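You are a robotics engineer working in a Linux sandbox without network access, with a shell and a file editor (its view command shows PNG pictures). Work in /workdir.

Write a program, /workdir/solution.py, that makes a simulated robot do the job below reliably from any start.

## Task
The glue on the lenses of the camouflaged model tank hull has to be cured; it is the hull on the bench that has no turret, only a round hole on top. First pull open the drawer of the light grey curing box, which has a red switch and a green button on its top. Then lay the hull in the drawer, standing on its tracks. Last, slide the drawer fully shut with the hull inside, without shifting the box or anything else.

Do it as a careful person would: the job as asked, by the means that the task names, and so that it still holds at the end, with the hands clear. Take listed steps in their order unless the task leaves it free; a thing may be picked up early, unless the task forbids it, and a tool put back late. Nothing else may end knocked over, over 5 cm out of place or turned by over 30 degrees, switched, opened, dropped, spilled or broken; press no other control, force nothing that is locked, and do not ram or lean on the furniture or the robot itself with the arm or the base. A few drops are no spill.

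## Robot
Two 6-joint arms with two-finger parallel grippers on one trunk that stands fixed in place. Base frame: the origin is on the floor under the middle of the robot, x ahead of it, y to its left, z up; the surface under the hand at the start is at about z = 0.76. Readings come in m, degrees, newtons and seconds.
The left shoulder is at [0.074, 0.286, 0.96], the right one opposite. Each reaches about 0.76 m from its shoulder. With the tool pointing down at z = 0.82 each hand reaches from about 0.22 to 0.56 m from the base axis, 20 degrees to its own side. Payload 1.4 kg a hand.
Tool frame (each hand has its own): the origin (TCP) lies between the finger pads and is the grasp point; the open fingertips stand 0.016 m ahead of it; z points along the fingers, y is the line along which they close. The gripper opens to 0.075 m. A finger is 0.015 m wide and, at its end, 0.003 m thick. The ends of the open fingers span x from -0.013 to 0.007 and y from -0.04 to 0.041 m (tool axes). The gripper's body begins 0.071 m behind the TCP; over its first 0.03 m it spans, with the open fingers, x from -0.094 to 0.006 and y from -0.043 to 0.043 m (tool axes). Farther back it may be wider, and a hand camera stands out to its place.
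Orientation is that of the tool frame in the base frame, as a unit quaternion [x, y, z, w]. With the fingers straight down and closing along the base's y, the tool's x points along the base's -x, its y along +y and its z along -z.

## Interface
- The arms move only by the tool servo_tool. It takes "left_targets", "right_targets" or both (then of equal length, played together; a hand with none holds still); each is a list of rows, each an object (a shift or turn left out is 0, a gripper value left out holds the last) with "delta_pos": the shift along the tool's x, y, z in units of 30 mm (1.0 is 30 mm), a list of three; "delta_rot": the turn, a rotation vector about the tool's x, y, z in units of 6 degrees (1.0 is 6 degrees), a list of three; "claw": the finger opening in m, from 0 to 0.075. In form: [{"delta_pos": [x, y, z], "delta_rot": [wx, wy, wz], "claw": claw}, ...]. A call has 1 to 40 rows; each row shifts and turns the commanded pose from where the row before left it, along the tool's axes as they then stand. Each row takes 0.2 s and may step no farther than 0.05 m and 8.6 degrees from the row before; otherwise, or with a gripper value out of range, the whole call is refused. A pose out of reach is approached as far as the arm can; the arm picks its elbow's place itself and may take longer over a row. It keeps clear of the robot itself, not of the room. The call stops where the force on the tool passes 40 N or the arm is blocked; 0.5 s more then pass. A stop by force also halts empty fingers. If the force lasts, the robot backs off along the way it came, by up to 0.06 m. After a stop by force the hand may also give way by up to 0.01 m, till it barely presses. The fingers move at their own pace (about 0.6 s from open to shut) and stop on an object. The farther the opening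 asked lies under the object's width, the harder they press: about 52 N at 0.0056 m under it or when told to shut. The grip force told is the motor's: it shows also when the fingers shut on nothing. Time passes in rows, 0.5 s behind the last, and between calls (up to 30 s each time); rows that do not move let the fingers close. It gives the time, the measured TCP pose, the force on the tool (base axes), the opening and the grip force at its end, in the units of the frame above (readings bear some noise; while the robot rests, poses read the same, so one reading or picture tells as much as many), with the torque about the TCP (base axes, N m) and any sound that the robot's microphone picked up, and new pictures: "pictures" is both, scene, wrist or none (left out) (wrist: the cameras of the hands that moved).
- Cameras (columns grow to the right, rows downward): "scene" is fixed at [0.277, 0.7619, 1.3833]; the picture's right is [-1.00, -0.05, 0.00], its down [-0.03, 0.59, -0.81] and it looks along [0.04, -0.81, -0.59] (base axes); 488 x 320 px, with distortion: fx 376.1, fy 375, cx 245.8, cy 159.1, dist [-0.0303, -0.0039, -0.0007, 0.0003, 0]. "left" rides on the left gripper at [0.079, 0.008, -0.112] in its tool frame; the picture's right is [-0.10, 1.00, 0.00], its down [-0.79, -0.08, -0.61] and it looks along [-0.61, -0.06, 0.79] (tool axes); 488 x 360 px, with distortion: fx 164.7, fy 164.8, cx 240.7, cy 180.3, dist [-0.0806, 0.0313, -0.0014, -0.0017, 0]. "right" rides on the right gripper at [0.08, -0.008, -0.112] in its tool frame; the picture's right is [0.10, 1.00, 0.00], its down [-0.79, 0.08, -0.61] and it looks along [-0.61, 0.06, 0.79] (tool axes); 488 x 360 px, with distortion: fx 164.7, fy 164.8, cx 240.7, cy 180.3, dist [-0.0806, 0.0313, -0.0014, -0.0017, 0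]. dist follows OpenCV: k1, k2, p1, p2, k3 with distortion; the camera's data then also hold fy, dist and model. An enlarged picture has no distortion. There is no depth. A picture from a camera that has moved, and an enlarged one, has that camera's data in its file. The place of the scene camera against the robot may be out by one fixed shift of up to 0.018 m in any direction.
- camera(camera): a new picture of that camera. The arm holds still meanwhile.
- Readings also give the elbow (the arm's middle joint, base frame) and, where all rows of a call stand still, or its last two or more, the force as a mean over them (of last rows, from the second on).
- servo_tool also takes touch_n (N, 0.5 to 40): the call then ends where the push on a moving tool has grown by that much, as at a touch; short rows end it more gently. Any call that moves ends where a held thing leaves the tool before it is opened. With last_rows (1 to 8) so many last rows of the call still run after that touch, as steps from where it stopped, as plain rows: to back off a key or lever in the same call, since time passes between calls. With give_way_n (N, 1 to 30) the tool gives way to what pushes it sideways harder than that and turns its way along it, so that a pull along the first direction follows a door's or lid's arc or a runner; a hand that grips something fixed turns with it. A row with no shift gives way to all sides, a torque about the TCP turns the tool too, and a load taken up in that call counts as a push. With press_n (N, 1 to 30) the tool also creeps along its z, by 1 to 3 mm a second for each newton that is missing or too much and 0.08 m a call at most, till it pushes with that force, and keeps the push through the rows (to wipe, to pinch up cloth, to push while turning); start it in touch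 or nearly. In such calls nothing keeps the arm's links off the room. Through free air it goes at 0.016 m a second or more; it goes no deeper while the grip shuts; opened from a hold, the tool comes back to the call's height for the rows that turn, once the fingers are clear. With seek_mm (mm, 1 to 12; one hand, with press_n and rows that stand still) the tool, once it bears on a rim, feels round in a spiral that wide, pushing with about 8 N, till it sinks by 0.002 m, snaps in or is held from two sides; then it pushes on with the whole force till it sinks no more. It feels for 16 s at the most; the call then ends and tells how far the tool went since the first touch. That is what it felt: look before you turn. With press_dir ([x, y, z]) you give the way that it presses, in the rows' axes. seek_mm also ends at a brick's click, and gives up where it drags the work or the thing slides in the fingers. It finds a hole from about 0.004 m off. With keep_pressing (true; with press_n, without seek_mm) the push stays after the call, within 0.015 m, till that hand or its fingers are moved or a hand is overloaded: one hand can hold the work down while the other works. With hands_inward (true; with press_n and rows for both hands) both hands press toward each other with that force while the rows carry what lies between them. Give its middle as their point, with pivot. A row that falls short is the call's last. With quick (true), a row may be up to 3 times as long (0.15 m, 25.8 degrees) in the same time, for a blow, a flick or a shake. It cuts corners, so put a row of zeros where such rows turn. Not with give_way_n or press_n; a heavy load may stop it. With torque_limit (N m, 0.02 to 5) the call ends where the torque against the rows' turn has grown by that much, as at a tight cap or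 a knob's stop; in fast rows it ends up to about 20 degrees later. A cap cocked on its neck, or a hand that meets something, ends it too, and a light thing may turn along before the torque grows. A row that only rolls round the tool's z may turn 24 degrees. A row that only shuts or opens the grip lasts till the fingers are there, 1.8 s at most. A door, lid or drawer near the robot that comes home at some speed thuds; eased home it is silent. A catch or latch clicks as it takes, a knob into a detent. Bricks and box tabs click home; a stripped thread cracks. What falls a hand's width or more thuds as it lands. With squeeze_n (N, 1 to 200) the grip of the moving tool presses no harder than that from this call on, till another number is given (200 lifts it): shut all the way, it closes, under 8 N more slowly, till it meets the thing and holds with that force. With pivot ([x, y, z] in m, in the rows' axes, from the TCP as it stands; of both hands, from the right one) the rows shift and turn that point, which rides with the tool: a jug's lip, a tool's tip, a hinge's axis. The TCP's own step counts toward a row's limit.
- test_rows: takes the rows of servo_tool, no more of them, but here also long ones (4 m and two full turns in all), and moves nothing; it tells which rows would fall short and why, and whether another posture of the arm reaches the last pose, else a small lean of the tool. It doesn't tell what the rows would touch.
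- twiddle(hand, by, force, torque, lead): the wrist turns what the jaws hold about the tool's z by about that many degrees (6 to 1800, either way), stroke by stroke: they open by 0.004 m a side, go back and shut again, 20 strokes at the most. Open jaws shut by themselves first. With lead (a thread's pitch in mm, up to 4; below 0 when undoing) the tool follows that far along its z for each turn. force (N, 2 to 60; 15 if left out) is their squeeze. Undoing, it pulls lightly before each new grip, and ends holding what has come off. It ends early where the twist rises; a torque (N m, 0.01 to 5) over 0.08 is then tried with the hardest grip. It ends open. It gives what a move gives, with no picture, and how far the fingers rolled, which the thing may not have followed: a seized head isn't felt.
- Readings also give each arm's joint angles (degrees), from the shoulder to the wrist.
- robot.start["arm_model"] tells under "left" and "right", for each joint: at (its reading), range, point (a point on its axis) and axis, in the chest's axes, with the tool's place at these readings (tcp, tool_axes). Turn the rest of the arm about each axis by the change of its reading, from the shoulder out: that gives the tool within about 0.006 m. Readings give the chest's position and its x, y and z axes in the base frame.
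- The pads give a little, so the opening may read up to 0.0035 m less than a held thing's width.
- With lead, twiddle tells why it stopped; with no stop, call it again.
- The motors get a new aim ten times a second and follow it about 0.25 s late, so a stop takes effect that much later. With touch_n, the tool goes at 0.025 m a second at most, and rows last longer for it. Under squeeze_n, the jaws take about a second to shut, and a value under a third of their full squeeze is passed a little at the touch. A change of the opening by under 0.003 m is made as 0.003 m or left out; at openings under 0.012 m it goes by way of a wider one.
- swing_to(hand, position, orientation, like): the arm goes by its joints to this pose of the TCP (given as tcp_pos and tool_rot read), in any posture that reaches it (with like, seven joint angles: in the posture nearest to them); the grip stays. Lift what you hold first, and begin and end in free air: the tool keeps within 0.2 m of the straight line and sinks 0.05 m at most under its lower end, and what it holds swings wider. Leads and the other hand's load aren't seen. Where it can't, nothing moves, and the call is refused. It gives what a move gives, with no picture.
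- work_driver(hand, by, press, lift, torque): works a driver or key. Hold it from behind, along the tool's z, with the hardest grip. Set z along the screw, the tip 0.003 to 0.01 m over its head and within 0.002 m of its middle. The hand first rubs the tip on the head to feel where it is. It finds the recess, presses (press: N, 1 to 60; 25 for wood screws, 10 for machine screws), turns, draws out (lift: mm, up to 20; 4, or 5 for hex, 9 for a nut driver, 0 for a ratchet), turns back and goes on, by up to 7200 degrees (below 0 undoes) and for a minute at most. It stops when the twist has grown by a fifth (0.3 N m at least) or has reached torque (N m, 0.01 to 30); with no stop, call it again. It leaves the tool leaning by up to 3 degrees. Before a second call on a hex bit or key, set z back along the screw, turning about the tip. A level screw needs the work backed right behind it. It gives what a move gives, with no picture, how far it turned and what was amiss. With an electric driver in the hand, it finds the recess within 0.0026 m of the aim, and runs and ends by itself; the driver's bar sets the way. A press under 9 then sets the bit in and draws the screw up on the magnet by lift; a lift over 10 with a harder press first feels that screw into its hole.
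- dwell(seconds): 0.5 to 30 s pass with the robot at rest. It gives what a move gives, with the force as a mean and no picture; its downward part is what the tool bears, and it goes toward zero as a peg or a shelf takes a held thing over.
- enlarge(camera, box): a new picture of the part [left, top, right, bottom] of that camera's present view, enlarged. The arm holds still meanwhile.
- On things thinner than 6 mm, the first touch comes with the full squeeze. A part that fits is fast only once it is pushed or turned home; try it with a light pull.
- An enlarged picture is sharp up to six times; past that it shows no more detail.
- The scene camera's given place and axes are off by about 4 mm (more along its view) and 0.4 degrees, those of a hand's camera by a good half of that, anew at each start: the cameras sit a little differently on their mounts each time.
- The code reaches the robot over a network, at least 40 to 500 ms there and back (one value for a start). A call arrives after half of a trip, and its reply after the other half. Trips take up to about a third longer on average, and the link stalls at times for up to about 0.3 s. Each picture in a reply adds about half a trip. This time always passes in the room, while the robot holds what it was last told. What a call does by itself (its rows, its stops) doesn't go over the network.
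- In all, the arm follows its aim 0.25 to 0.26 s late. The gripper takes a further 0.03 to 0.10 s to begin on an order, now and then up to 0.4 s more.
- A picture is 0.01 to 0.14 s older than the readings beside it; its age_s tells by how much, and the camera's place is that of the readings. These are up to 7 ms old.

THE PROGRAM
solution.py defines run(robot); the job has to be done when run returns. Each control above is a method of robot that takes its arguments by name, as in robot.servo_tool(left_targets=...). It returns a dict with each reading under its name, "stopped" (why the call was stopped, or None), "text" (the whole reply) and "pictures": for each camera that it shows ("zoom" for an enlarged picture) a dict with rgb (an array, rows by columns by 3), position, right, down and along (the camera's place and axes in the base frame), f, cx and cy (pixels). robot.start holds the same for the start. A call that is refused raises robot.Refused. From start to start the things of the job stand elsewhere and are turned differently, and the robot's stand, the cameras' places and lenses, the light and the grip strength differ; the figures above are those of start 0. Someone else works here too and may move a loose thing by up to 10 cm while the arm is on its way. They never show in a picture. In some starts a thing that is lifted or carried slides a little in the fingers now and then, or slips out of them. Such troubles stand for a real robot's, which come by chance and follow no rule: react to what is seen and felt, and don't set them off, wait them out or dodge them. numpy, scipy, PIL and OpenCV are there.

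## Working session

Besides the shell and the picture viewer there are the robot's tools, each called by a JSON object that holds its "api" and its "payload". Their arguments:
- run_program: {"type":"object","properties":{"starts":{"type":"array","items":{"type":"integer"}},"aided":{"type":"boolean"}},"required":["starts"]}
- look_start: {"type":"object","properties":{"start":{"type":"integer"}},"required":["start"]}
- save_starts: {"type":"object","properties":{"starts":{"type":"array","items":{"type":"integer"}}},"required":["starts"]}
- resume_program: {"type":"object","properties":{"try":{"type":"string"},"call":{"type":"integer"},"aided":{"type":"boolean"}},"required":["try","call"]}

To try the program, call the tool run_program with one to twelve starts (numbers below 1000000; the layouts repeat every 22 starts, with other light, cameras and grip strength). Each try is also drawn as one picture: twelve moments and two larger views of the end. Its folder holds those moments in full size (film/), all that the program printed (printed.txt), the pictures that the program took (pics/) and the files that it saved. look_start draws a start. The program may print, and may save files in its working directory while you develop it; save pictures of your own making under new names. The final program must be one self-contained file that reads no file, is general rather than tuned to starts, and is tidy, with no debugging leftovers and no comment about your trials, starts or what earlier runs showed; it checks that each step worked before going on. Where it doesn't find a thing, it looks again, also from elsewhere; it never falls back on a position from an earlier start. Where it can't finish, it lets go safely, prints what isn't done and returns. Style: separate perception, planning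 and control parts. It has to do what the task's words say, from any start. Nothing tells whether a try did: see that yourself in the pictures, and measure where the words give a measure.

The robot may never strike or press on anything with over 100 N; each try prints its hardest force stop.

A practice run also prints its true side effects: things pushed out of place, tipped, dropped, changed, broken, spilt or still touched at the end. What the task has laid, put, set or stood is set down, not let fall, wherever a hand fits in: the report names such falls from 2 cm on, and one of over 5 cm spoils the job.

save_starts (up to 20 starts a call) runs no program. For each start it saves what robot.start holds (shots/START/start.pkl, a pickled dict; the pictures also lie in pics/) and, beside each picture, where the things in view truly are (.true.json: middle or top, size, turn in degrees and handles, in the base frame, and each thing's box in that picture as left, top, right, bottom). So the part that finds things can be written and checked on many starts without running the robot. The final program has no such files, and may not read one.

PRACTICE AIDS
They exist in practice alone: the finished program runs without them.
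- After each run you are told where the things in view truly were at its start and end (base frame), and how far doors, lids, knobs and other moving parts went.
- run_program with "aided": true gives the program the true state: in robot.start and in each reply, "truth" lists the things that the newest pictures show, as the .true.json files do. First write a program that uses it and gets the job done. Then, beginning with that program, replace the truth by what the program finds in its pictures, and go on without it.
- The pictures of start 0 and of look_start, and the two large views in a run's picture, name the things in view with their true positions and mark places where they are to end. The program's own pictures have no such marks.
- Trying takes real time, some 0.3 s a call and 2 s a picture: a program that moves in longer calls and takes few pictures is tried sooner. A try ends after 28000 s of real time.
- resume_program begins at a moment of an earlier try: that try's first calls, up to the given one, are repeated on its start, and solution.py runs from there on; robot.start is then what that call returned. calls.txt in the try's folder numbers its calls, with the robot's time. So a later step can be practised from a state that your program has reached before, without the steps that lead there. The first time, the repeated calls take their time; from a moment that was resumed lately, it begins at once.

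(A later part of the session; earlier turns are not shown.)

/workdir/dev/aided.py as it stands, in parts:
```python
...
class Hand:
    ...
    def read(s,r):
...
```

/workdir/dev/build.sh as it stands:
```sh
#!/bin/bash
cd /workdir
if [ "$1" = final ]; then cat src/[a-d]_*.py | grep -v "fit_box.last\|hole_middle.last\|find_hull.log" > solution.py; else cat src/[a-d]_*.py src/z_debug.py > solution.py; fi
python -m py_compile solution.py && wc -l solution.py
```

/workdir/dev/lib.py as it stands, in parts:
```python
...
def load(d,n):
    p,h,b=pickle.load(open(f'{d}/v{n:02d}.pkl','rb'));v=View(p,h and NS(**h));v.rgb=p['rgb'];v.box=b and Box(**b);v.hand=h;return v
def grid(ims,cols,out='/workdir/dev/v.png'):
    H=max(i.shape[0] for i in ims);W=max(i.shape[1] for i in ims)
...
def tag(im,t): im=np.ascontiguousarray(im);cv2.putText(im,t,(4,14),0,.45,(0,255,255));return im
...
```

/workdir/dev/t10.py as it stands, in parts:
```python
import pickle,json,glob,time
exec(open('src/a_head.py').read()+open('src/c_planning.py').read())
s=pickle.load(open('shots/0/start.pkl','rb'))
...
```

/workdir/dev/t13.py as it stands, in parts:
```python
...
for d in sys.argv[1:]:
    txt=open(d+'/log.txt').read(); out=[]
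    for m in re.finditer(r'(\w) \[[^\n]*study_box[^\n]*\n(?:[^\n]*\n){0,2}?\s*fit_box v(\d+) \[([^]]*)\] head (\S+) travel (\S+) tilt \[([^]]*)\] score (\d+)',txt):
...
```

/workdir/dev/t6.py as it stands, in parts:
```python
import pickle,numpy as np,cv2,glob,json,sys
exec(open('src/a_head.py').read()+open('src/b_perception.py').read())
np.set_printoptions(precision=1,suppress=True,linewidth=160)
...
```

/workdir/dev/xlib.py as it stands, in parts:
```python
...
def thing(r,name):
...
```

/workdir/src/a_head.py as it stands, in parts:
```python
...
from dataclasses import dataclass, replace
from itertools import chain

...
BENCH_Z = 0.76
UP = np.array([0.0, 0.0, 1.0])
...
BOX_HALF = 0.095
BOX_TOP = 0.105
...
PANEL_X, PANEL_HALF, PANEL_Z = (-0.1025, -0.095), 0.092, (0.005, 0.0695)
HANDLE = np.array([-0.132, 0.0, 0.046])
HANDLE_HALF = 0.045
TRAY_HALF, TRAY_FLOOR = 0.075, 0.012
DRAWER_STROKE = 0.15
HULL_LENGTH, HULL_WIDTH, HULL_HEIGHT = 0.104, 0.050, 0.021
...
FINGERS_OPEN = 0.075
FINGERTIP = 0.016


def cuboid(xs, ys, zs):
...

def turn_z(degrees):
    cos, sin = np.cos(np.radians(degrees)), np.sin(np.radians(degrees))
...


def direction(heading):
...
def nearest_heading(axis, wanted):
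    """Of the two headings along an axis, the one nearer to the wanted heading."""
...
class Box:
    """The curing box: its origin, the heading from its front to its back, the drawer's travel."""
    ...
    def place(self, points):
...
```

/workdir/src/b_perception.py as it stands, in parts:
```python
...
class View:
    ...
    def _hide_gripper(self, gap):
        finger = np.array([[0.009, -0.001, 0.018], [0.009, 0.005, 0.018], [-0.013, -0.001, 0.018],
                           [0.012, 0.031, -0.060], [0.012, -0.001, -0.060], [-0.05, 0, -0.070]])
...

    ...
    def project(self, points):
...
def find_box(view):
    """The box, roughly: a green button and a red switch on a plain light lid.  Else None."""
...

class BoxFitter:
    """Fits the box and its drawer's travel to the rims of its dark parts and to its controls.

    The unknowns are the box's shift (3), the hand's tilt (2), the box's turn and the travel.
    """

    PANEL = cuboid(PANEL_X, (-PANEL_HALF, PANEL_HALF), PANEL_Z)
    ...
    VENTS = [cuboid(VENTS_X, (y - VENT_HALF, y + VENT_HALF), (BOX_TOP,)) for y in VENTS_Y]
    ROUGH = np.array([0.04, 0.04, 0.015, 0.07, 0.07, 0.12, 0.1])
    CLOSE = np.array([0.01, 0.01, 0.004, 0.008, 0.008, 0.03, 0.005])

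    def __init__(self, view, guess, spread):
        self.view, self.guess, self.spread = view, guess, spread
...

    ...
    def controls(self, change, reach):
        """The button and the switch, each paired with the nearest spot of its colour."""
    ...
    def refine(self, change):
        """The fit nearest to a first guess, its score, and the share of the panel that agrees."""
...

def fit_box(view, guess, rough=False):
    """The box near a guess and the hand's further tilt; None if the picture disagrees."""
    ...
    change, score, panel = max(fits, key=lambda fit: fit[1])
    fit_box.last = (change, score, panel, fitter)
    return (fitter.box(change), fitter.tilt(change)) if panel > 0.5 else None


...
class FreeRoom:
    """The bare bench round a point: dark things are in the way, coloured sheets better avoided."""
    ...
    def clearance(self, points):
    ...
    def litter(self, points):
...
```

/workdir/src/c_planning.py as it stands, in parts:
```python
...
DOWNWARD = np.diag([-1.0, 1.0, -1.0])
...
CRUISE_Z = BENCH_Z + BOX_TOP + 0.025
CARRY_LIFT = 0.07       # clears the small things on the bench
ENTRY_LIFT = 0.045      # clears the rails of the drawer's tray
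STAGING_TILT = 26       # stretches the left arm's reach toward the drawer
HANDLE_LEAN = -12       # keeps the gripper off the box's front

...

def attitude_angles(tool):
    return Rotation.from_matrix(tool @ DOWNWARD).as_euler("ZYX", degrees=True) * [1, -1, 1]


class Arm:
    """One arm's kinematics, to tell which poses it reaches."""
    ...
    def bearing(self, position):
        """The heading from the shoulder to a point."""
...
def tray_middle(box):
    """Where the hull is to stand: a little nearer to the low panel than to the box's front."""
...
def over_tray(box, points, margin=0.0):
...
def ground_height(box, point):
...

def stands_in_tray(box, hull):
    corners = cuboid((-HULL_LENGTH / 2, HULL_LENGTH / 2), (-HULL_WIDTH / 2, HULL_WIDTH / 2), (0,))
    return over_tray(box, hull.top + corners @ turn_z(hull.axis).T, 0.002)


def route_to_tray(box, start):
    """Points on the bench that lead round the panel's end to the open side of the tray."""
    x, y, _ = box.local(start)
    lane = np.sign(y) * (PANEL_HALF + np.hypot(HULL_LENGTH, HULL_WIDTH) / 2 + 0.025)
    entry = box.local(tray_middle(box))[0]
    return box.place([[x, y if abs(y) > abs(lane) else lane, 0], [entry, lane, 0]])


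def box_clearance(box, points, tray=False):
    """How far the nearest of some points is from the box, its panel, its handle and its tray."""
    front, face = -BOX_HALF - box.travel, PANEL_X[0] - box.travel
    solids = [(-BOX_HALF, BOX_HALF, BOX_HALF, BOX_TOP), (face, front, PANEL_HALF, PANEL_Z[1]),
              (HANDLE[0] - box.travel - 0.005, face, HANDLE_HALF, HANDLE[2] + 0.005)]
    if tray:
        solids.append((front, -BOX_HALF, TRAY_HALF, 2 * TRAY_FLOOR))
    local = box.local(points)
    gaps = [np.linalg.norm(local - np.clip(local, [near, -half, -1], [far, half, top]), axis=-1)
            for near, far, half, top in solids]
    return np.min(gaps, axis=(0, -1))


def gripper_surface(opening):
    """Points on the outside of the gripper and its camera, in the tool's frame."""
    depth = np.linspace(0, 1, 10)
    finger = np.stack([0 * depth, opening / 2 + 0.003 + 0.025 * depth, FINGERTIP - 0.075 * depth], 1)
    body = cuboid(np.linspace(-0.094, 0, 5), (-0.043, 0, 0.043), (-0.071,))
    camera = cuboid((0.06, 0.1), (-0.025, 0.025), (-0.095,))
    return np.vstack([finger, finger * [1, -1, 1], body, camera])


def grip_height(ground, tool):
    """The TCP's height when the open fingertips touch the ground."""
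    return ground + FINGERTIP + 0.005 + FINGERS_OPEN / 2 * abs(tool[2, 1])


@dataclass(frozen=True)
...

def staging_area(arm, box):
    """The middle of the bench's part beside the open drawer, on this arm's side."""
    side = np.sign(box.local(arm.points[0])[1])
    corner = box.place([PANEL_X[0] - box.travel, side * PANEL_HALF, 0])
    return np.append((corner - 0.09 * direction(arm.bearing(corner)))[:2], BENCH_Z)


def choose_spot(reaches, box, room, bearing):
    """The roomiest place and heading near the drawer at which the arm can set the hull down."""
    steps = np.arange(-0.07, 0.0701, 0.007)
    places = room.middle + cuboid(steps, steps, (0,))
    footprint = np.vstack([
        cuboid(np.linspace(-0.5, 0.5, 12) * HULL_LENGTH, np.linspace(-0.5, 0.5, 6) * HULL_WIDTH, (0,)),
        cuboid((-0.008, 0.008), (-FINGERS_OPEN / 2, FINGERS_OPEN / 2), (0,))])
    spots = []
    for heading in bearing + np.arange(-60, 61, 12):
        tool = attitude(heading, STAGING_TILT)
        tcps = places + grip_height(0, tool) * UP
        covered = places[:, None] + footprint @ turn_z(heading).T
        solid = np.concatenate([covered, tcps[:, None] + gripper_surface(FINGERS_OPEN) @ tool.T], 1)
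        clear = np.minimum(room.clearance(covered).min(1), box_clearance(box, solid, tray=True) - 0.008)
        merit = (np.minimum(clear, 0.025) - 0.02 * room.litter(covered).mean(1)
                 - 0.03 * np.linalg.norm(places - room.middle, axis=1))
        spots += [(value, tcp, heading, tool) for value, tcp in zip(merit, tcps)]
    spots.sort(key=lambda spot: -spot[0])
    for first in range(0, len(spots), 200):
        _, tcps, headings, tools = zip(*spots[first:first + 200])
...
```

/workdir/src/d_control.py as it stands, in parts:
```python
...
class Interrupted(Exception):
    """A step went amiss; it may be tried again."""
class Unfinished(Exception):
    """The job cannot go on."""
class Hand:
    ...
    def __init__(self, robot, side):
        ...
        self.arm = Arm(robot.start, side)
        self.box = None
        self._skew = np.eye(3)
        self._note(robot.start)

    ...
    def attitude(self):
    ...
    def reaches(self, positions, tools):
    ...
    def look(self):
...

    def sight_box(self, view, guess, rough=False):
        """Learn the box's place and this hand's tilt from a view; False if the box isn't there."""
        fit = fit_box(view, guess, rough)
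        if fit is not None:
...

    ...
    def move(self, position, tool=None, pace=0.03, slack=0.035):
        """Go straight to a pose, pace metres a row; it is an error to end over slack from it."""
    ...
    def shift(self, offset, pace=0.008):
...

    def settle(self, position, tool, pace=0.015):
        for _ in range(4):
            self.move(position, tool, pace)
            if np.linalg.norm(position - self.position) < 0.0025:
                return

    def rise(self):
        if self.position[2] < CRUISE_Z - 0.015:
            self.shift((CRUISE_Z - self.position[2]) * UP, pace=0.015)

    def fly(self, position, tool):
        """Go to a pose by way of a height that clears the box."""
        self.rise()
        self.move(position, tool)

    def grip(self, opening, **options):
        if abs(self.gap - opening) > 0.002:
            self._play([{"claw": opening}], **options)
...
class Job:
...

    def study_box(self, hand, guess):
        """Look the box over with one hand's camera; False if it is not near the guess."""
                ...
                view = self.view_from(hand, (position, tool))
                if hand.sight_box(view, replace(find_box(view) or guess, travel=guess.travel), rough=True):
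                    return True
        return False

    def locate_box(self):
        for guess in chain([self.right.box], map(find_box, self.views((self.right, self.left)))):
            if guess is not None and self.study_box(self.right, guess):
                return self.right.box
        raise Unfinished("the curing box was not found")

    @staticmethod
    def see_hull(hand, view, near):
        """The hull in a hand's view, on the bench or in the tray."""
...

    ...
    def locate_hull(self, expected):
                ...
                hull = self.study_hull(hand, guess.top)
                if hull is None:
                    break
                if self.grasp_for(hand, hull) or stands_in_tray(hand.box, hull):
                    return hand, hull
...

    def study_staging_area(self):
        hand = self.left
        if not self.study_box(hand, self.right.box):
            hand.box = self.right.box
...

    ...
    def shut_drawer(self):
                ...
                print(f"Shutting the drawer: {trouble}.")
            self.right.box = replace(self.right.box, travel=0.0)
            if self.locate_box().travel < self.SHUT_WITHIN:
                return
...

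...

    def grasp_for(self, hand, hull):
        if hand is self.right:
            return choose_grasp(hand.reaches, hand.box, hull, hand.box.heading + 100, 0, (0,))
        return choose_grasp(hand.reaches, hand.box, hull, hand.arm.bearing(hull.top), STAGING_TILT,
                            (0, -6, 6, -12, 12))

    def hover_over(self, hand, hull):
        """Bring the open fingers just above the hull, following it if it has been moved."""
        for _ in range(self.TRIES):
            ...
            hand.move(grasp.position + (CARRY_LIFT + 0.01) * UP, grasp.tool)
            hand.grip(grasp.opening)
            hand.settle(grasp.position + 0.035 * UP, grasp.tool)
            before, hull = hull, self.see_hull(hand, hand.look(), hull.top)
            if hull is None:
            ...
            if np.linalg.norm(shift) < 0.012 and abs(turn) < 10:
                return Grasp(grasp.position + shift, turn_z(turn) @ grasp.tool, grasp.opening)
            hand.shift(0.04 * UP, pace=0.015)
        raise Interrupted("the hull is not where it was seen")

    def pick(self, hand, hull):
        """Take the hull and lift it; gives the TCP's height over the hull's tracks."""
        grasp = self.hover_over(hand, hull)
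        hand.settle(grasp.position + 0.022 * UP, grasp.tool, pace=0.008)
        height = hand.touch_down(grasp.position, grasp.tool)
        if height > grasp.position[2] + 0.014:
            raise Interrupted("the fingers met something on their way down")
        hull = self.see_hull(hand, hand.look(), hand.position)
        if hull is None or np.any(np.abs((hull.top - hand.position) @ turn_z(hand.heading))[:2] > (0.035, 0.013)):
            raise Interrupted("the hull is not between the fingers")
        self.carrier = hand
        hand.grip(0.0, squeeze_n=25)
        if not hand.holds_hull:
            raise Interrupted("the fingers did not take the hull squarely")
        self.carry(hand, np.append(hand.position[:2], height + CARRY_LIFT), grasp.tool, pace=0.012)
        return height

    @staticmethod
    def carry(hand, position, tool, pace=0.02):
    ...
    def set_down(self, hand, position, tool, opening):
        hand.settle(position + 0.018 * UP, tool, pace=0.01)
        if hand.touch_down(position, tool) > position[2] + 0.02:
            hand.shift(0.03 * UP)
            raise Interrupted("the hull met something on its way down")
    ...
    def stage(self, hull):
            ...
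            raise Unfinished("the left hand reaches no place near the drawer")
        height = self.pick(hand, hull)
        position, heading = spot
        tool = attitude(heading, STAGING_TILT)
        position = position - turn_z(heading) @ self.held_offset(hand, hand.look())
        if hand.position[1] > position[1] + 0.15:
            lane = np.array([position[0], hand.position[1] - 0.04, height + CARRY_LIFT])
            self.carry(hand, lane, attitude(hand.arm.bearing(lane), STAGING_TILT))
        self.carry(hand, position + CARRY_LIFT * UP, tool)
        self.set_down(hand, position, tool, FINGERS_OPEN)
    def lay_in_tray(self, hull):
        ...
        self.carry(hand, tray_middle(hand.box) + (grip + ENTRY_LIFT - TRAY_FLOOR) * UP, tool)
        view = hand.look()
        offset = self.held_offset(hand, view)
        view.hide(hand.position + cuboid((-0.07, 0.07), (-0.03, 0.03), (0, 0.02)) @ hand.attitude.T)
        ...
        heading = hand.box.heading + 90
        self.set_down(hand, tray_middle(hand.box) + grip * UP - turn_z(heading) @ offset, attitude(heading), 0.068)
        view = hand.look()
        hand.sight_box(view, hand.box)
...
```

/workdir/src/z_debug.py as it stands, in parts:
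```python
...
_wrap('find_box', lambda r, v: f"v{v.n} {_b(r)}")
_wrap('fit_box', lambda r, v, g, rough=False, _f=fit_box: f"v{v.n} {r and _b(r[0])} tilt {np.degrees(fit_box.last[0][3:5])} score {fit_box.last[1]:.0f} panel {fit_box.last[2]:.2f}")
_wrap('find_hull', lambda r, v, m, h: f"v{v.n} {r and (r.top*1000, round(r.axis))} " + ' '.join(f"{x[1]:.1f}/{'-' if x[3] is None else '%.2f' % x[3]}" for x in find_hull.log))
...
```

```bash
cd /workdir && python - <<'E'
def edit(p,pairs):
    s=open(p).read()
    for a,b in pairs:
        assert s.count(a)==1,(a,s.count(a))
        s=s.replace(a,b)
    open(p,'w').write(s)
def between(p,a,b):
    s=open(p).read(); i=s.index(a); return s[i:s.index(b,i)] if b else s[i:]

edit('src/a_head.py',[('''FINGERTIP = 0.016
''','''# A finger's outer side in the tool's frame, y from its pad: two corners at the tip, two at the root.
FINGERTIP = np.array([[0.008, 0.004, 0.016], [-0.013, 0.004, 0.016]])
FINGER_ROOT = np.array([[0.012, 0.031, -0.060], [-0.050, 0.004, -0.070]])
'''),
('''def turn_z(degrees):''','''def hull_footprint(along=2, across=2):
    return cuboid(np.linspace(-0.5, 0.5, along) * HULL_LENGTH,
                  np.linspace(-0.5, 0.5, across) * HULL_WIDTH, (0,))


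def turn_z(degrees):''')])

edit('src/b_perception.py',[
(between('src/b_perception.py','        finger = np.array([[0.009','        body ='),
'''        outside = np.vstack([FINGERTIP + [0.001, 0.001, 0.002], FINGER_ROOT])
        finger = np.vstack([outside, outside * [1, 0, 1] - [0, 0.001, 0]]) + [0, gap / 2, 0]
'''),
('''    ROUGH = np.array([0.04, 0.04, 0.015, 0.07, 0.07, 0.12, 0.1])
    CLOSE = np.array([0.01, 0.01, 0.004, 0.008, 0.008, 0.03, 0.005])

''','''
'''),
('''class BoxFitter:''','''# How far out a guess at the box may be: shift (3), the hand's tilt (2), turn, the drawer's travel.
ALL_UNSURE = np.array([0.04, 0.04, 0.015, 0.07, 0.07, 0.12, 0.1])
POSE_UNSURE = np.array([0.04, 0.04, 0.015, 0.07, 0.07, 0.12, 0.005])
NEARLY_SURE = np.array([0.01, 0.01, 0.004, 0.008, 0.008, 0.03, 0.005])


class BoxFitter:'''),
('''its controls.

    The unknowns are the box's shift (3), the hand's tilt (2), the box's turn and the travel.
    """
''','''its controls."""
'''),
(between('src/b_perception.py','def fit_box(','    fit_box.last'),
'''def fit_box(view, guess, spread):
    """The box near a guess and the hand's further tilt; None if the picture disagrees."""
    fitter = BoxFitter(view, guess, spread)
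    shifts = (-0.012, 0, 0.012)
    tilts = [(0, 0)]
    if spread is not NEARLY_SURE:
        tilts += [(0.06, 0), (-0.06, 0), (0, 0.06), (0, -0.06)]
    starts = [np.array([x, y, 0, *tilt, 0, 0]) for x in shifts for y in shifts for tilt in tilts]
    fits = [fitter.refine(start) for start in starts]
    if spread is ALL_UNSURE:
        pose = max(fits, key=lambda fit: fit[1])[0][:6]
        fits += [fitter.refine(np.append(pose, travel - guess.travel))
                 for travel in np.arange(0, DRAWER_STROKE, 0.01)]
        # The open box's dark mouth looks much like a shut panel, so a panel farther out counts first.
        fits = [fit for fit in fits if fit[2] > 0.75 and fitter.box(fit[0]).travel > 0.05] or fits
    change, score, panel = max(fits, key=lambda fit: fit[1])
''')])

edit('src/c_planning.py',[
('''def attitude_angles(tool):''','''def stretched(heading, bearing, degrees):
    """Fingers across a heading, and swung out along the arm's bearing to lengthen its reach."""
    return attitude(bearing, degrees) @ turn_z(bearing - heading)


def attitude_angles(tool):'''),
(between('src/c_planning.py','def stands_in_tray','def staging_area'),
'''def stands_in_tray(box, hull):
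    return over_tray(box, hull.top + hull_footprint() @ turn_z(hull.axis).T, 0.002)


def box_clearance(box, points):
    """How far the nearest of some points is from the box, its panel, its handle and its rails."""
    front, face = -BOX_HALF - box.travel, PANEL_X[0] - box.travel
    solids = [(-BOX_HALF, BOX_HALF, 0, BOX_HALF, BOX_TOP),
              (face, front, 0, PANEL_HALF, PANEL_Z[1]),
              (HANDLE[0] - box.travel - 0.005, face, 0, HANDLE_HALF, HANDLE[2] + 0.005),
              (front, -BOX_HALF, TRAY_HALF, TRAY_HALF + 0.005, RAIL_TOP)]
    local = box.local(points)
    local[..., 1] = np.abs(local[..., 1])
    gaps = [np.linalg.norm(local - np.clip(local, [near, inner, -1], [far, outer, top]), axis=-1)
            for near, far, inner, outer, top in solids]
    return np.min(gaps, axis=(0, -1))


def gripper_surface(opening):
    """Points on the outside of the gripper and its camera, in the tool's frame."""
    finger = np.linspace(np.linspace(*FINGERTIP, 5), np.linspace(*FINGER_ROOT, 5), 9).reshape(-1, 3)
    finger[:, 1] += opening / 2
    body = cuboid(np.linspace(-0.094, 0, 5), (-0.043, 0, 0.043), (-0.071,))
    camera = cuboid((0.06, 0.1), (-0.025, 0.025), (-0.095,))
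    return np.vstack([finger, finger * [1, -1, 1], body, camera])


def grip_height(ground, tool, opening=HULL_WIDTH):
    """The TCP's height when the fingertips touch the ground."""
    return ground - (gripper_surface(opening) @ tool[2]).min()


@dataclass(frozen=True)
class Grasp:
    position: np.ndarray
    tool: np.ndarray
    opening: float
    style: tuple


def choose_grasp(reaches, box, hull, heading, tilt, failed=()):
    """The plainest grasp across the hull that the arm reaches, clear of the box; else None.

    Styles that have failed before come last.
    """
    first = nearest_heading(hull.axis, heading)
    headings = (first, first - 180 * np.sign(first - heading))
    rated = []
    for style in product((0, 1), (0, -0.016, 0.016, -0.03, 0.03), (0, -6, 6, -12, 12)):
        flipped, along, lean = style
        tool = attitude(headings[flipped], tilt, lean)
        middle = hull.top + along * direction(headings[flipped])
        for opening in (FINGERS_OPEN, 0.066):
            height = grip_height(ground_height(box, middle), tool, opening)
            position = np.append(middle[:2], height)
            clear = box_clearance(box, position + gripper_surface(opening) @ tool.T)
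            merit = (min(clear, 0.015) - 0.001 * flipped - 0.12 * abs(along) - 0.0004 * abs(lean)
                     + 0.3 * opening - 0.006 * failed.count(style))
            if clear > 0.003:
                rated.append((merit, Grasp(position, tool, opening, style)))
    if not rated:
        return None
    grasps = [grasp for _, grasp in sorted(rated, key=lambda pair: -pair[0])]
    positions, tools = np.array([g.position for g in grasps]), [g.tool for g in grasps]
    usable = reaches(positions, tools) & reaches(positions + (CARRY_LIFT + 0.01) * UP, tools)
    return grasps[np.argmax(usable)] if usable.any() else None


def route_to_tray(arm, reaches, box, start, heading, offset):
    """Poses that carry the hull, held at an offset, round the panel's end and in over a rail."""
    across = box.heading + 90
    grip = grip_height(0, DOWNWARD)
    points = [(tray_middle(box) + (grip + ENTRY_LIFT - TRAY_FLOOR) * UP, across)]
    if not over_tray(box, start):
        x, y, _ = box.local(start)
        lane = np.sign(y) * (PANEL_HALF + np.hypot(HULL_LENGTH, HULL_WIDTH) / 2 + 0.02)
        corner = box.place([x, y if abs(y) > abs(lane) else lane, grip + CARRY_LIFT - 0.01])
        entry = box.place([box.local(tray_middle(box))[0], lane, grip + ENTRY_LIFT + 0.005])
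        points = [(corner, heading), (entry, across)] + points
    route = []
    for point, turned in points:
        position = point - turn_z(turned) @ offset
        tools = [stretched(turned, arm.bearing(position), swing) for swing in range(0, 25, 3)]
        usable = reaches([position + 0.02 * UP] * len(tools), tools)
        route.append((position, tools[np.argmax(usable) if usable.any() else -1]))
    return route


'''),
(between('src/c_planning.py','def choose_spot','    spots.sort'),
'''def choose_spot(reaches, box, room, bearing):
    """A place and heading at which this arm can set the hull down, with room for both grippers."""
    steps = np.arange(-0.07, 0.0701, 0.007)
    places = room.middle + cuboid(steps, steps, (0,))
    tips = cuboid((-0.008, 0.008), (-FINGERS_OPEN / 2, FINGERS_OPEN / 2), (0,))
    footprint = np.vstack([hull_footprint(12, 6), tips])
    spots = []
    for heading in bearing + np.arange(-60, 61, 12):
        tool = attitude(heading, STAGING_TILT)
        tcps = places + grip_height(0, tool) * UP
        covered = places[:, None] + footprint @ turn_z(heading).T
        taking = attitude(nearest_heading(heading, box.heading + TAKING_HEADING))
        grippers = [tcps[:, None] + gripper_surface(FINGERS_OPEN) @ t.T for t in (tool, taking)]
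        clear = np.minimum(room.clearance(covered).min(1),
                           box_clearance(box, np.concatenate([covered, *grippers], 1)) - 0.008)
        merit = (np.minimum(clear, 0.025) - 0.02 * room.litter(covered).mean(1)
                 - 0.03 * np.linalg.norm(places - room.middle, axis=1))
        spots += [(value, tcp, heading, tool) for value, tcp in zip(merit, tcps)]
'''),
('''HANDLE_LEAN =''','''TAKING_HEADING = 75     # from the box's heading: the middle of the right wrist's easy range
HANDLE_LEAN =''')])
edit('src/a_head.py',[('import chain','import chain, product'),('TRAY_HALF, TRAY_FLOOR = 0.075, 0.012','TRAY_HALF, TRAY_FLOOR, RAIL_TOP = 0.075, 0.012, 0.024')])

edit('src/d_control.py',[
('def sight_box(self, view, guess, rough=False):','def sight_box(self, view, guess, spread=NEARLY_SURE):'),
('fit_box(view, guess, rough)','fit_box(view, guess, spread)'),
(between('src/d_control.py','    def settle(','    def fly('),
'''    def settle(self, position, tool, pace=0.015):
        """Go to a pose and take out the joints' lag, but do not push on against a thing."""
        miss = np.inf
        for _ in range(4):
            self.move(position, tool, pace)
            before, miss = miss, np.linalg.norm(position - self.position)
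            if miss < 0.0025:
                return
            if miss > max(0.012, 0.7 * before):
                raise Interrupted(f"something is in the {self.side} hand's way")

    def rise(self):
        for _ in range(3):
            if self.position[2] < CRUISE_Z - 0.015:
                self.shift((CRUISE_Z - self.position[2]) * UP, pace=0.015)

'''),
('''    def study_box(self, hand, guess):''','''    def study_box(self, hand, guess, spread):'''),
('''                if hand.sight_box(view, replace(find_box(view) or guess, travel=guess.travel), rough=True):
''','''                seen = replace(find_box(view) or guess, travel=guess.travel)
                if hand.sight_box(view, seen, spread):
'''),
(between('src/d_control.py','    def locate_box(','        raise Unfinished("the curing'),
'''    def locate_box(self):
        hand = self.right
        for guess in chain([hand.box], map(find_box, self.views((self.right, self.left)))):
            if guess is not None and self.study_box(hand, guess, ALL_UNSURE):
                if abs(hand.box.travel - guess.travel) > 0.05:
                    self.study_box(hand, hand.box, ALL_UNSURE)
                return hand.box
'''),
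('self.study_box(hand, self.right.box):','self.study_box(hand, self.right.box, POSE_UNSURE):'),
('''            self.right.box = replace(self.right.box, travel=0.0)
''',''),
(between('src/d_control.py','    def grasp_for(','    def hover_over('),
'''    def grasp_for(self, hand, hull):
        if hand is self.right:
            heading, tilt = hand.box.heading + TAKING_HEADING, 0
        else:
            heading, tilt = hand.arm.bearing(hull.top), STAGING_TILT
        return choose_grasp(hand.reaches, hand.box, hull, heading, tilt, hand.failed_grasps)

'''),
('''        self.box = None
''','''        self.box = None
        self.failed_grasps = []
'''),
('''                return Grasp(grasp.position + shift, turn_z(turn) @ grasp.tool, grasp.opening)
''','''                return replace(grasp, position=grasp.position + shift, tool=turn_z(turn) @ grasp.tool)
'''),
('''            hand.grip(grasp.opening)
''','''            hand.grip(grasp.opening)
            hand.failed_grasps.append(grasp.style)      # till it has proved good
'''),
('''            if hull is None:
                break
            shift''','''            if hull is None:
                break
            shift'''),
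(between('src/d_control.py','    def pick(','    @staticmethod\n    def carry'),
'''    def pick(self, hand, hull):
        """Take the hull and lift it."""
        grasp = self.hover_over(hand, hull)
        hand.settle(grasp.position + 0.026 * UP, grasp.tool, pace=0.008)
        height = hand.touch_down(grasp.position, grasp.tool)
        if height > grasp.position[2] + 0.011:
            raise Interrupted("the fingers met something on their way down")
        hull = self.see_hull(hand, hand.look(), hand.position)
        if hull is None or abs((hull.top - hand.position) @ direction(hand.heading + 90)) > 0.013:
            raise Interrupted("the hull is not between the fingers")
        self.carrier = hand
        hand.grip(0.0, squeeze_n=25)
        if not hand.holds_hull:
            raise Interrupted("the fingers did not take the hull squarely")
        hand.failed_grasps.clear()
        self.carry(hand, np.append(hand.position[:2], height + CARRY_LIFT), grasp.tool, pace=0.012)

'''),
(between('src/d_control.py','        height = self.pick(hand, hull)\n        position, heading','        self.carry(hand, position + CARRY_LIFT'),
'''        self.pick(hand, hull)
        position, heading = spot
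        tool = attitude(heading, STAGING_TILT)
        position = position - turn_z(heading) @ self.held_offset(hand, hand.look())
        if hand.position[1] > position[1] + 0.15:
            lane = np.array([position[0], hand.position[1] - 0.04, position[2] + CARRY_LIFT])
            self.carry(hand, lane, attitude(hand.arm.bearing(lane), STAGING_TILT))
'''),
(between('src/d_control.py','        height = self.pick(hand, hull)\n        tool = attitude(hand.box','        view = hand.look()\n        offset'),
'''        self.pick(hand, hull)
        offset = self.held_offset(hand, hand.look())
        for pose in route_to_tray(hand.arm, hand.reaches, hand.box, hand.position, hand.heading, offset):
            self.carry(hand, *pose)
'''),
('''        self.set_down(hand, tray_middle(hand.box) + grip * UP - turn_z(heading) @ offset, attitude(heading), 0.068)
''','''        position = tray_middle(hand.box) + grip_height(0, DOWNWARD) * UP - turn_z(heading) @ offset
        self.set_down(hand, position, attitude(heading), 0.068)
'''),
('''        hand.settle(position + 0.018 * UP, tool, pace=0.01)
        if hand.touch_down(position, tool) > position[2] + 0.02:
''','''        hand.settle(position + 0.025 * UP, tool, pace=0.01)
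        if hand.touch_down(position, tool) > position[2] + 0.02:
'''),
])
edit('src/z_debug.py',[('lambda r, v, g, rough=False, _f=fit_box:','lambda r, v, g, s:')])
E
cat > dev/t14.py <<'E'
import sys; sys.path.insert(0,'/workdir/dev')
from lib import *
import re,time
print(np.abs(stretched(40,10,0)-attitude(40)).max(), attitude_angles(stretched(90,0,12)), attitude_angles(stretched(0,0,12)), grip_height(0,DOWNWARD), grip_height(0,attitude(0,26)))
ims=[]
for d in sys.argv[1:]:
    txt=open(d+'/log.txt').read(); s=int(d.split('start')[1])
    start=pickle.load(open(f'/workdir/shots/{s%22}/start.pkl','rb')); arm=Arm(start,'left')
    m=re.search(r'study_box<study_staging[^\n]*\n(?:[^\n]*\n){0,2}?\s*fit_box v(\d+)',txt); n=int(m.group(1))
    v=load(d,n); rb=None
    for k in range(n-1,0,-1):
        mm=re.search(rf'fit_box v{k} \[([^]]*)\] head (\S+) travel (\S+)',txt)
        if mm: rb=Box(np.array([float(x) for x in mm.group(1).split()])/1000,float(mm.group(2)),float(mm.group(3))/1000);break
    box,tilt=fit_box(v,replace(find_box(v) or rb,travel=rb.travel),POSE_UNSURE)
    w=load(d,n+1); mid=staging_area(arm,box); room=FreeRoom(w,mid); t=time.time()
    pos,h=choose_spot(arm.reaches,box,room,arm.bearing(mid))
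    tool=attitude(h,26); tk=attitude(nearest_heading(h,box.heading+TAKING_HEADING))
    fp=np.append(pos[:2],.76)+hull_footprint()@turn_z(h).T
    print(d[5:],box.origin*1000,round(box.heading,1),round(box.travel*1000),f'{fit_box.last[1]:.0f}/{fit_box.last[2]:.2f}','spot',pos*1000,round(h),'clear L/R/room',[round(1000*x) for x in (box_clearance(box,pos+gripper_surface(.075)@tool.T),box_clearance(box,pos+gripper_surface(.075)@tk.T),room.clearance(fp).min())],f'{time.time()-t:.1f}s')
    im=np.ascontiguousarray(w.rgb[...,::-1]); cv2.polylines(im,[w.project(fp[[0,1,3,2]]).astype(np.int32)],True,(0,0,255)); ims.append(tag(im[:220,90:400],d[5:]))
grid(ims,4)
E
python dev/t14.py runs/01[12]_start*
```

```text
1.1102230246251565e-16 [ 90.  -0. -12.] [ 0. 12.  0.] 0.016 0.01788767391509929
011_start110 [ 645.8 -218.3  767.4] 3.2 145 84/0.83 spot [360.4 -61.4 777.9] -101 clear L/R/room [50, 44, 23] 0.5s
011_start112 [ 647.3 -251.2  760.9] -3.8 148 90/0.80 spot [341.6 -99.6 777.9] -88 clear L/R/room [33, 34, 20] 0.5s
011_start113 [ 603.  -192.1  764.4] -0.8 144 83/0.88 spot [297.1 -52.6 777.9] -89 clear L/R/room [32, 33, 21] 0.5s
011_start114 [ 699.5 -293.7  768.4] 0.1 145 83/0.97 spot [ 389.7 -166.2  777.9] -88 clear L/R/room [28, 26, 22] 0.5s
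011_start115 [ 605.2 -240.7  750.3] -1.9 144 78/0.82 spot [303.8 -94.4 777.9] -92 clear L/R/room [31, 34, 24] 0.5s
011_start116 [ 650.7 -234.5  756.5] -0.7 146 80/0.81 spot [348.3 -89.5 777.9] -88 clear L/R/room [35, 41, 20] 0.5s
012_start114 [ 699.8 -295.   767.7] 0.1 143 84/0.97 spot [ 392.  -160.7  777.9] -88 clear L/R/room [33, 33, 18] 0.6s
012_start117 [ 705.2 -235.7  757.1] -1.4 143 92/0.97 spot [401.  -92.5 777.9] -83 clear L/R/room [36, 41, 24] 0.5s
012_start118 [ 650.7 -226.6  759.1] 0.5 142 82/0.85 spot [377.6 -87.  777.9] -112 clear L/R/room [17, 23, 11] 0.6s
012_start119 [ 603.2 -230.6  771.9] 3.1 141 64/0.86 spot [312.6 -76.6 777.9] -105 clear L/R/room [46, 47, 24] 0.5s
012_start120 [ 586.3 -264.1  761.3] -4.2 144 65/0.84 spot [313.4 -78.4 777.9] -106 clear L/R/room [47, 51, 24] 0.6s
012_start121 [ 712.6 -209.8  754.8] 2.9 143 75/0.86 spot [471.  -57.5 777.9] -35 clear L/R/room [28, 24, 13] 0.4s
```

View /workdir/dev/v.png

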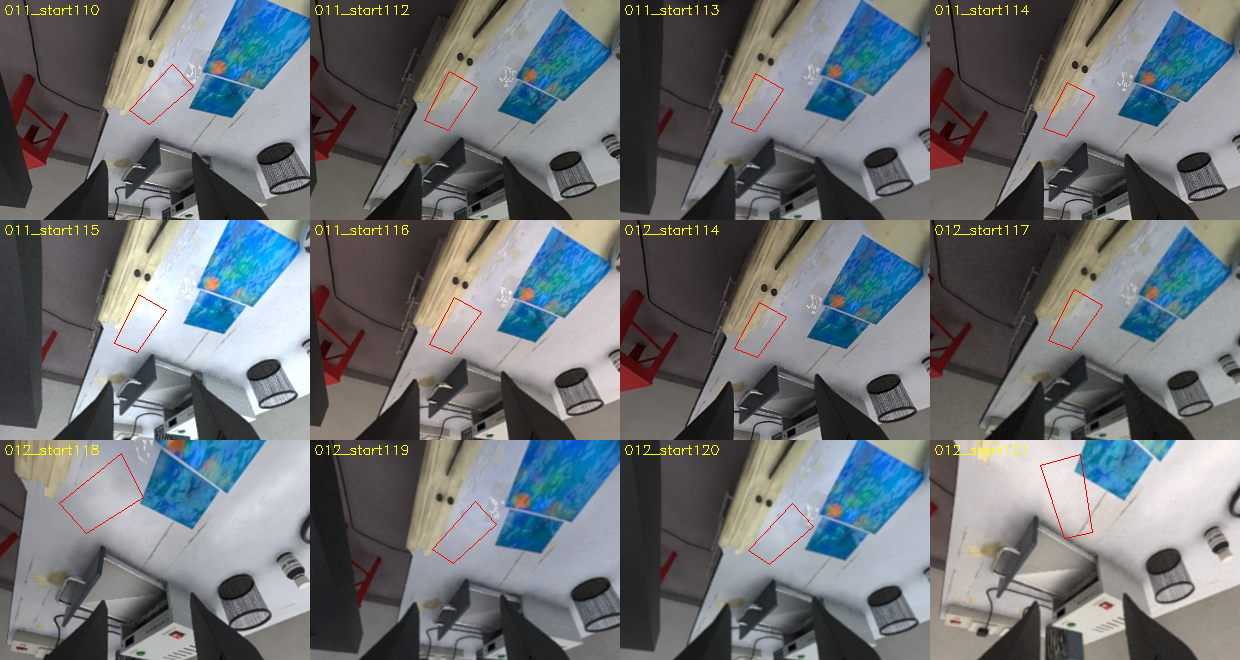

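```bash
cd /workdir && cat > dev/ed.py <<'E'
def edit(p,pairs):
    s=open(p).read()
    for a,b in pairs:
        assert s.count(a)==1,(a,s.count(a))
        s=s.replace(a,b)
    open(p,'w').write(s)
def between(p,a,b):
    s=open(p).read(); i=s.index(a); return s[i:s.index(b,i)] if b else s[i:]
A,B,C,D,Z=['/workdir/src/%s.py'%n for n in('a_head','b_perception','c_planning','d_control','z_debug')]
E
python - <<'E'
import sys; sys.path.insert(0,'dev')
from ed import *
edit(C,[(between(C,'    corner = box.place([PANEL_X[0] - box.travel, side','\n\ndef choose_spot'),
'''    beside = box.place([PANEL_X[0] - box.travel - 0.04, side * (PANEL_HALF + 0.07), 0])
    return np.append(beside[:2], BENCH_Z)
'''),('- 0.03 * np.linalg.norm(places - room.middle','- 0.15 * np.linalg.norm(places - room.middle')])
edit(D,[('''            hand.shift(0.04 * UP, pace=0.015)
        raise Interrupted("the hull is not where''','''            hand.failed_grasps.pop()
            hand.shift(0.04 * UP, pace=0.015)
        raise Interrupted("the hull is not where'''),
('''            if hull is None:
                break
            shift''','''            if hull is None:
                hand.failed_grasps.pop()
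                break
            shift'''),
('grasp.position[2] + 0.011:','grasp.position[2] + 0.007 + 0.004 * len(hand.failed_grasps):')])
E
python dev/t14.py runs/01[12]_start11[0-79] runs/012_start120 | cut -c1-140; dev/build.sh
```

```text
1.1102230246251565e-16 [ 90.  -0. -12.] [ 0. 12.  0.] 0.016 0.01788767391509929
011_start110 [ 645.8 -218.3  767.4] 3.2 145 84/0.83 spot [350.  -72.5 777.9] -112 clear L/R/room [37, 31, 25] 0.5s
011_start112 [ 647.3 -251.2  760.9] -3.8 148 90/0.80 spot [361.6 -77.2 777.9] -110 clear L/R/room [35, 34, 21] 0.5s
011_start113 [ 603.  -192.1  764.4] -0.8 144 83/0.88 spot [319.3 -25.9 777.9] -99 clear L/R/room [45, 46, 21] 0.5s
011_start114 [ 699.5 -293.7  768.4] 0.1 145 83/0.97 spot [ 411.9 -132.3  777.9] -99 clear L/R/room [45, 43, 20] 0.5s
011_start115 [ 605.2 -240.7  750.3] -1.9 144 78/0.82 spot [316.9 -69.4 777.9] -102 clear L/R/room [45, 48, 19] 0.5s
011_start116 [ 650.7 -234.5  756.5] -0.7 146 80/0.81 spot [364.6 -68.9 777.9] -98 clear L/R/room [46, 52, 20] 0.5s
012_start114 [ 699.8 -295.   767.7] 0.1 143 84/0.97 spot [ 414.3 -133.7  777.9] -99 clear L/R/room [45, 44, 21] 0.4s
012_start117 [ 705.2 -235.7  757.1] -1.4 143 92/0.97 spot [416.5 -66.9 777.9] -105 clear L/R/room [43, 43, 19] 0.5s
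012_start119 [ 603.2 -230.6  771.9] 3.1 141 64/0.86 spot [311.  -84.2 777.9] -105 clear L/R/room [40, 40, 24] 0.4s
012_start120 [ 586.3 -264.1  761.3] -4.2 144 65/0.84 spot [312.8 -81.7 777.9] -104 clear L/R/room [44, 49, 24] 0.5s
1257 solution.py
```

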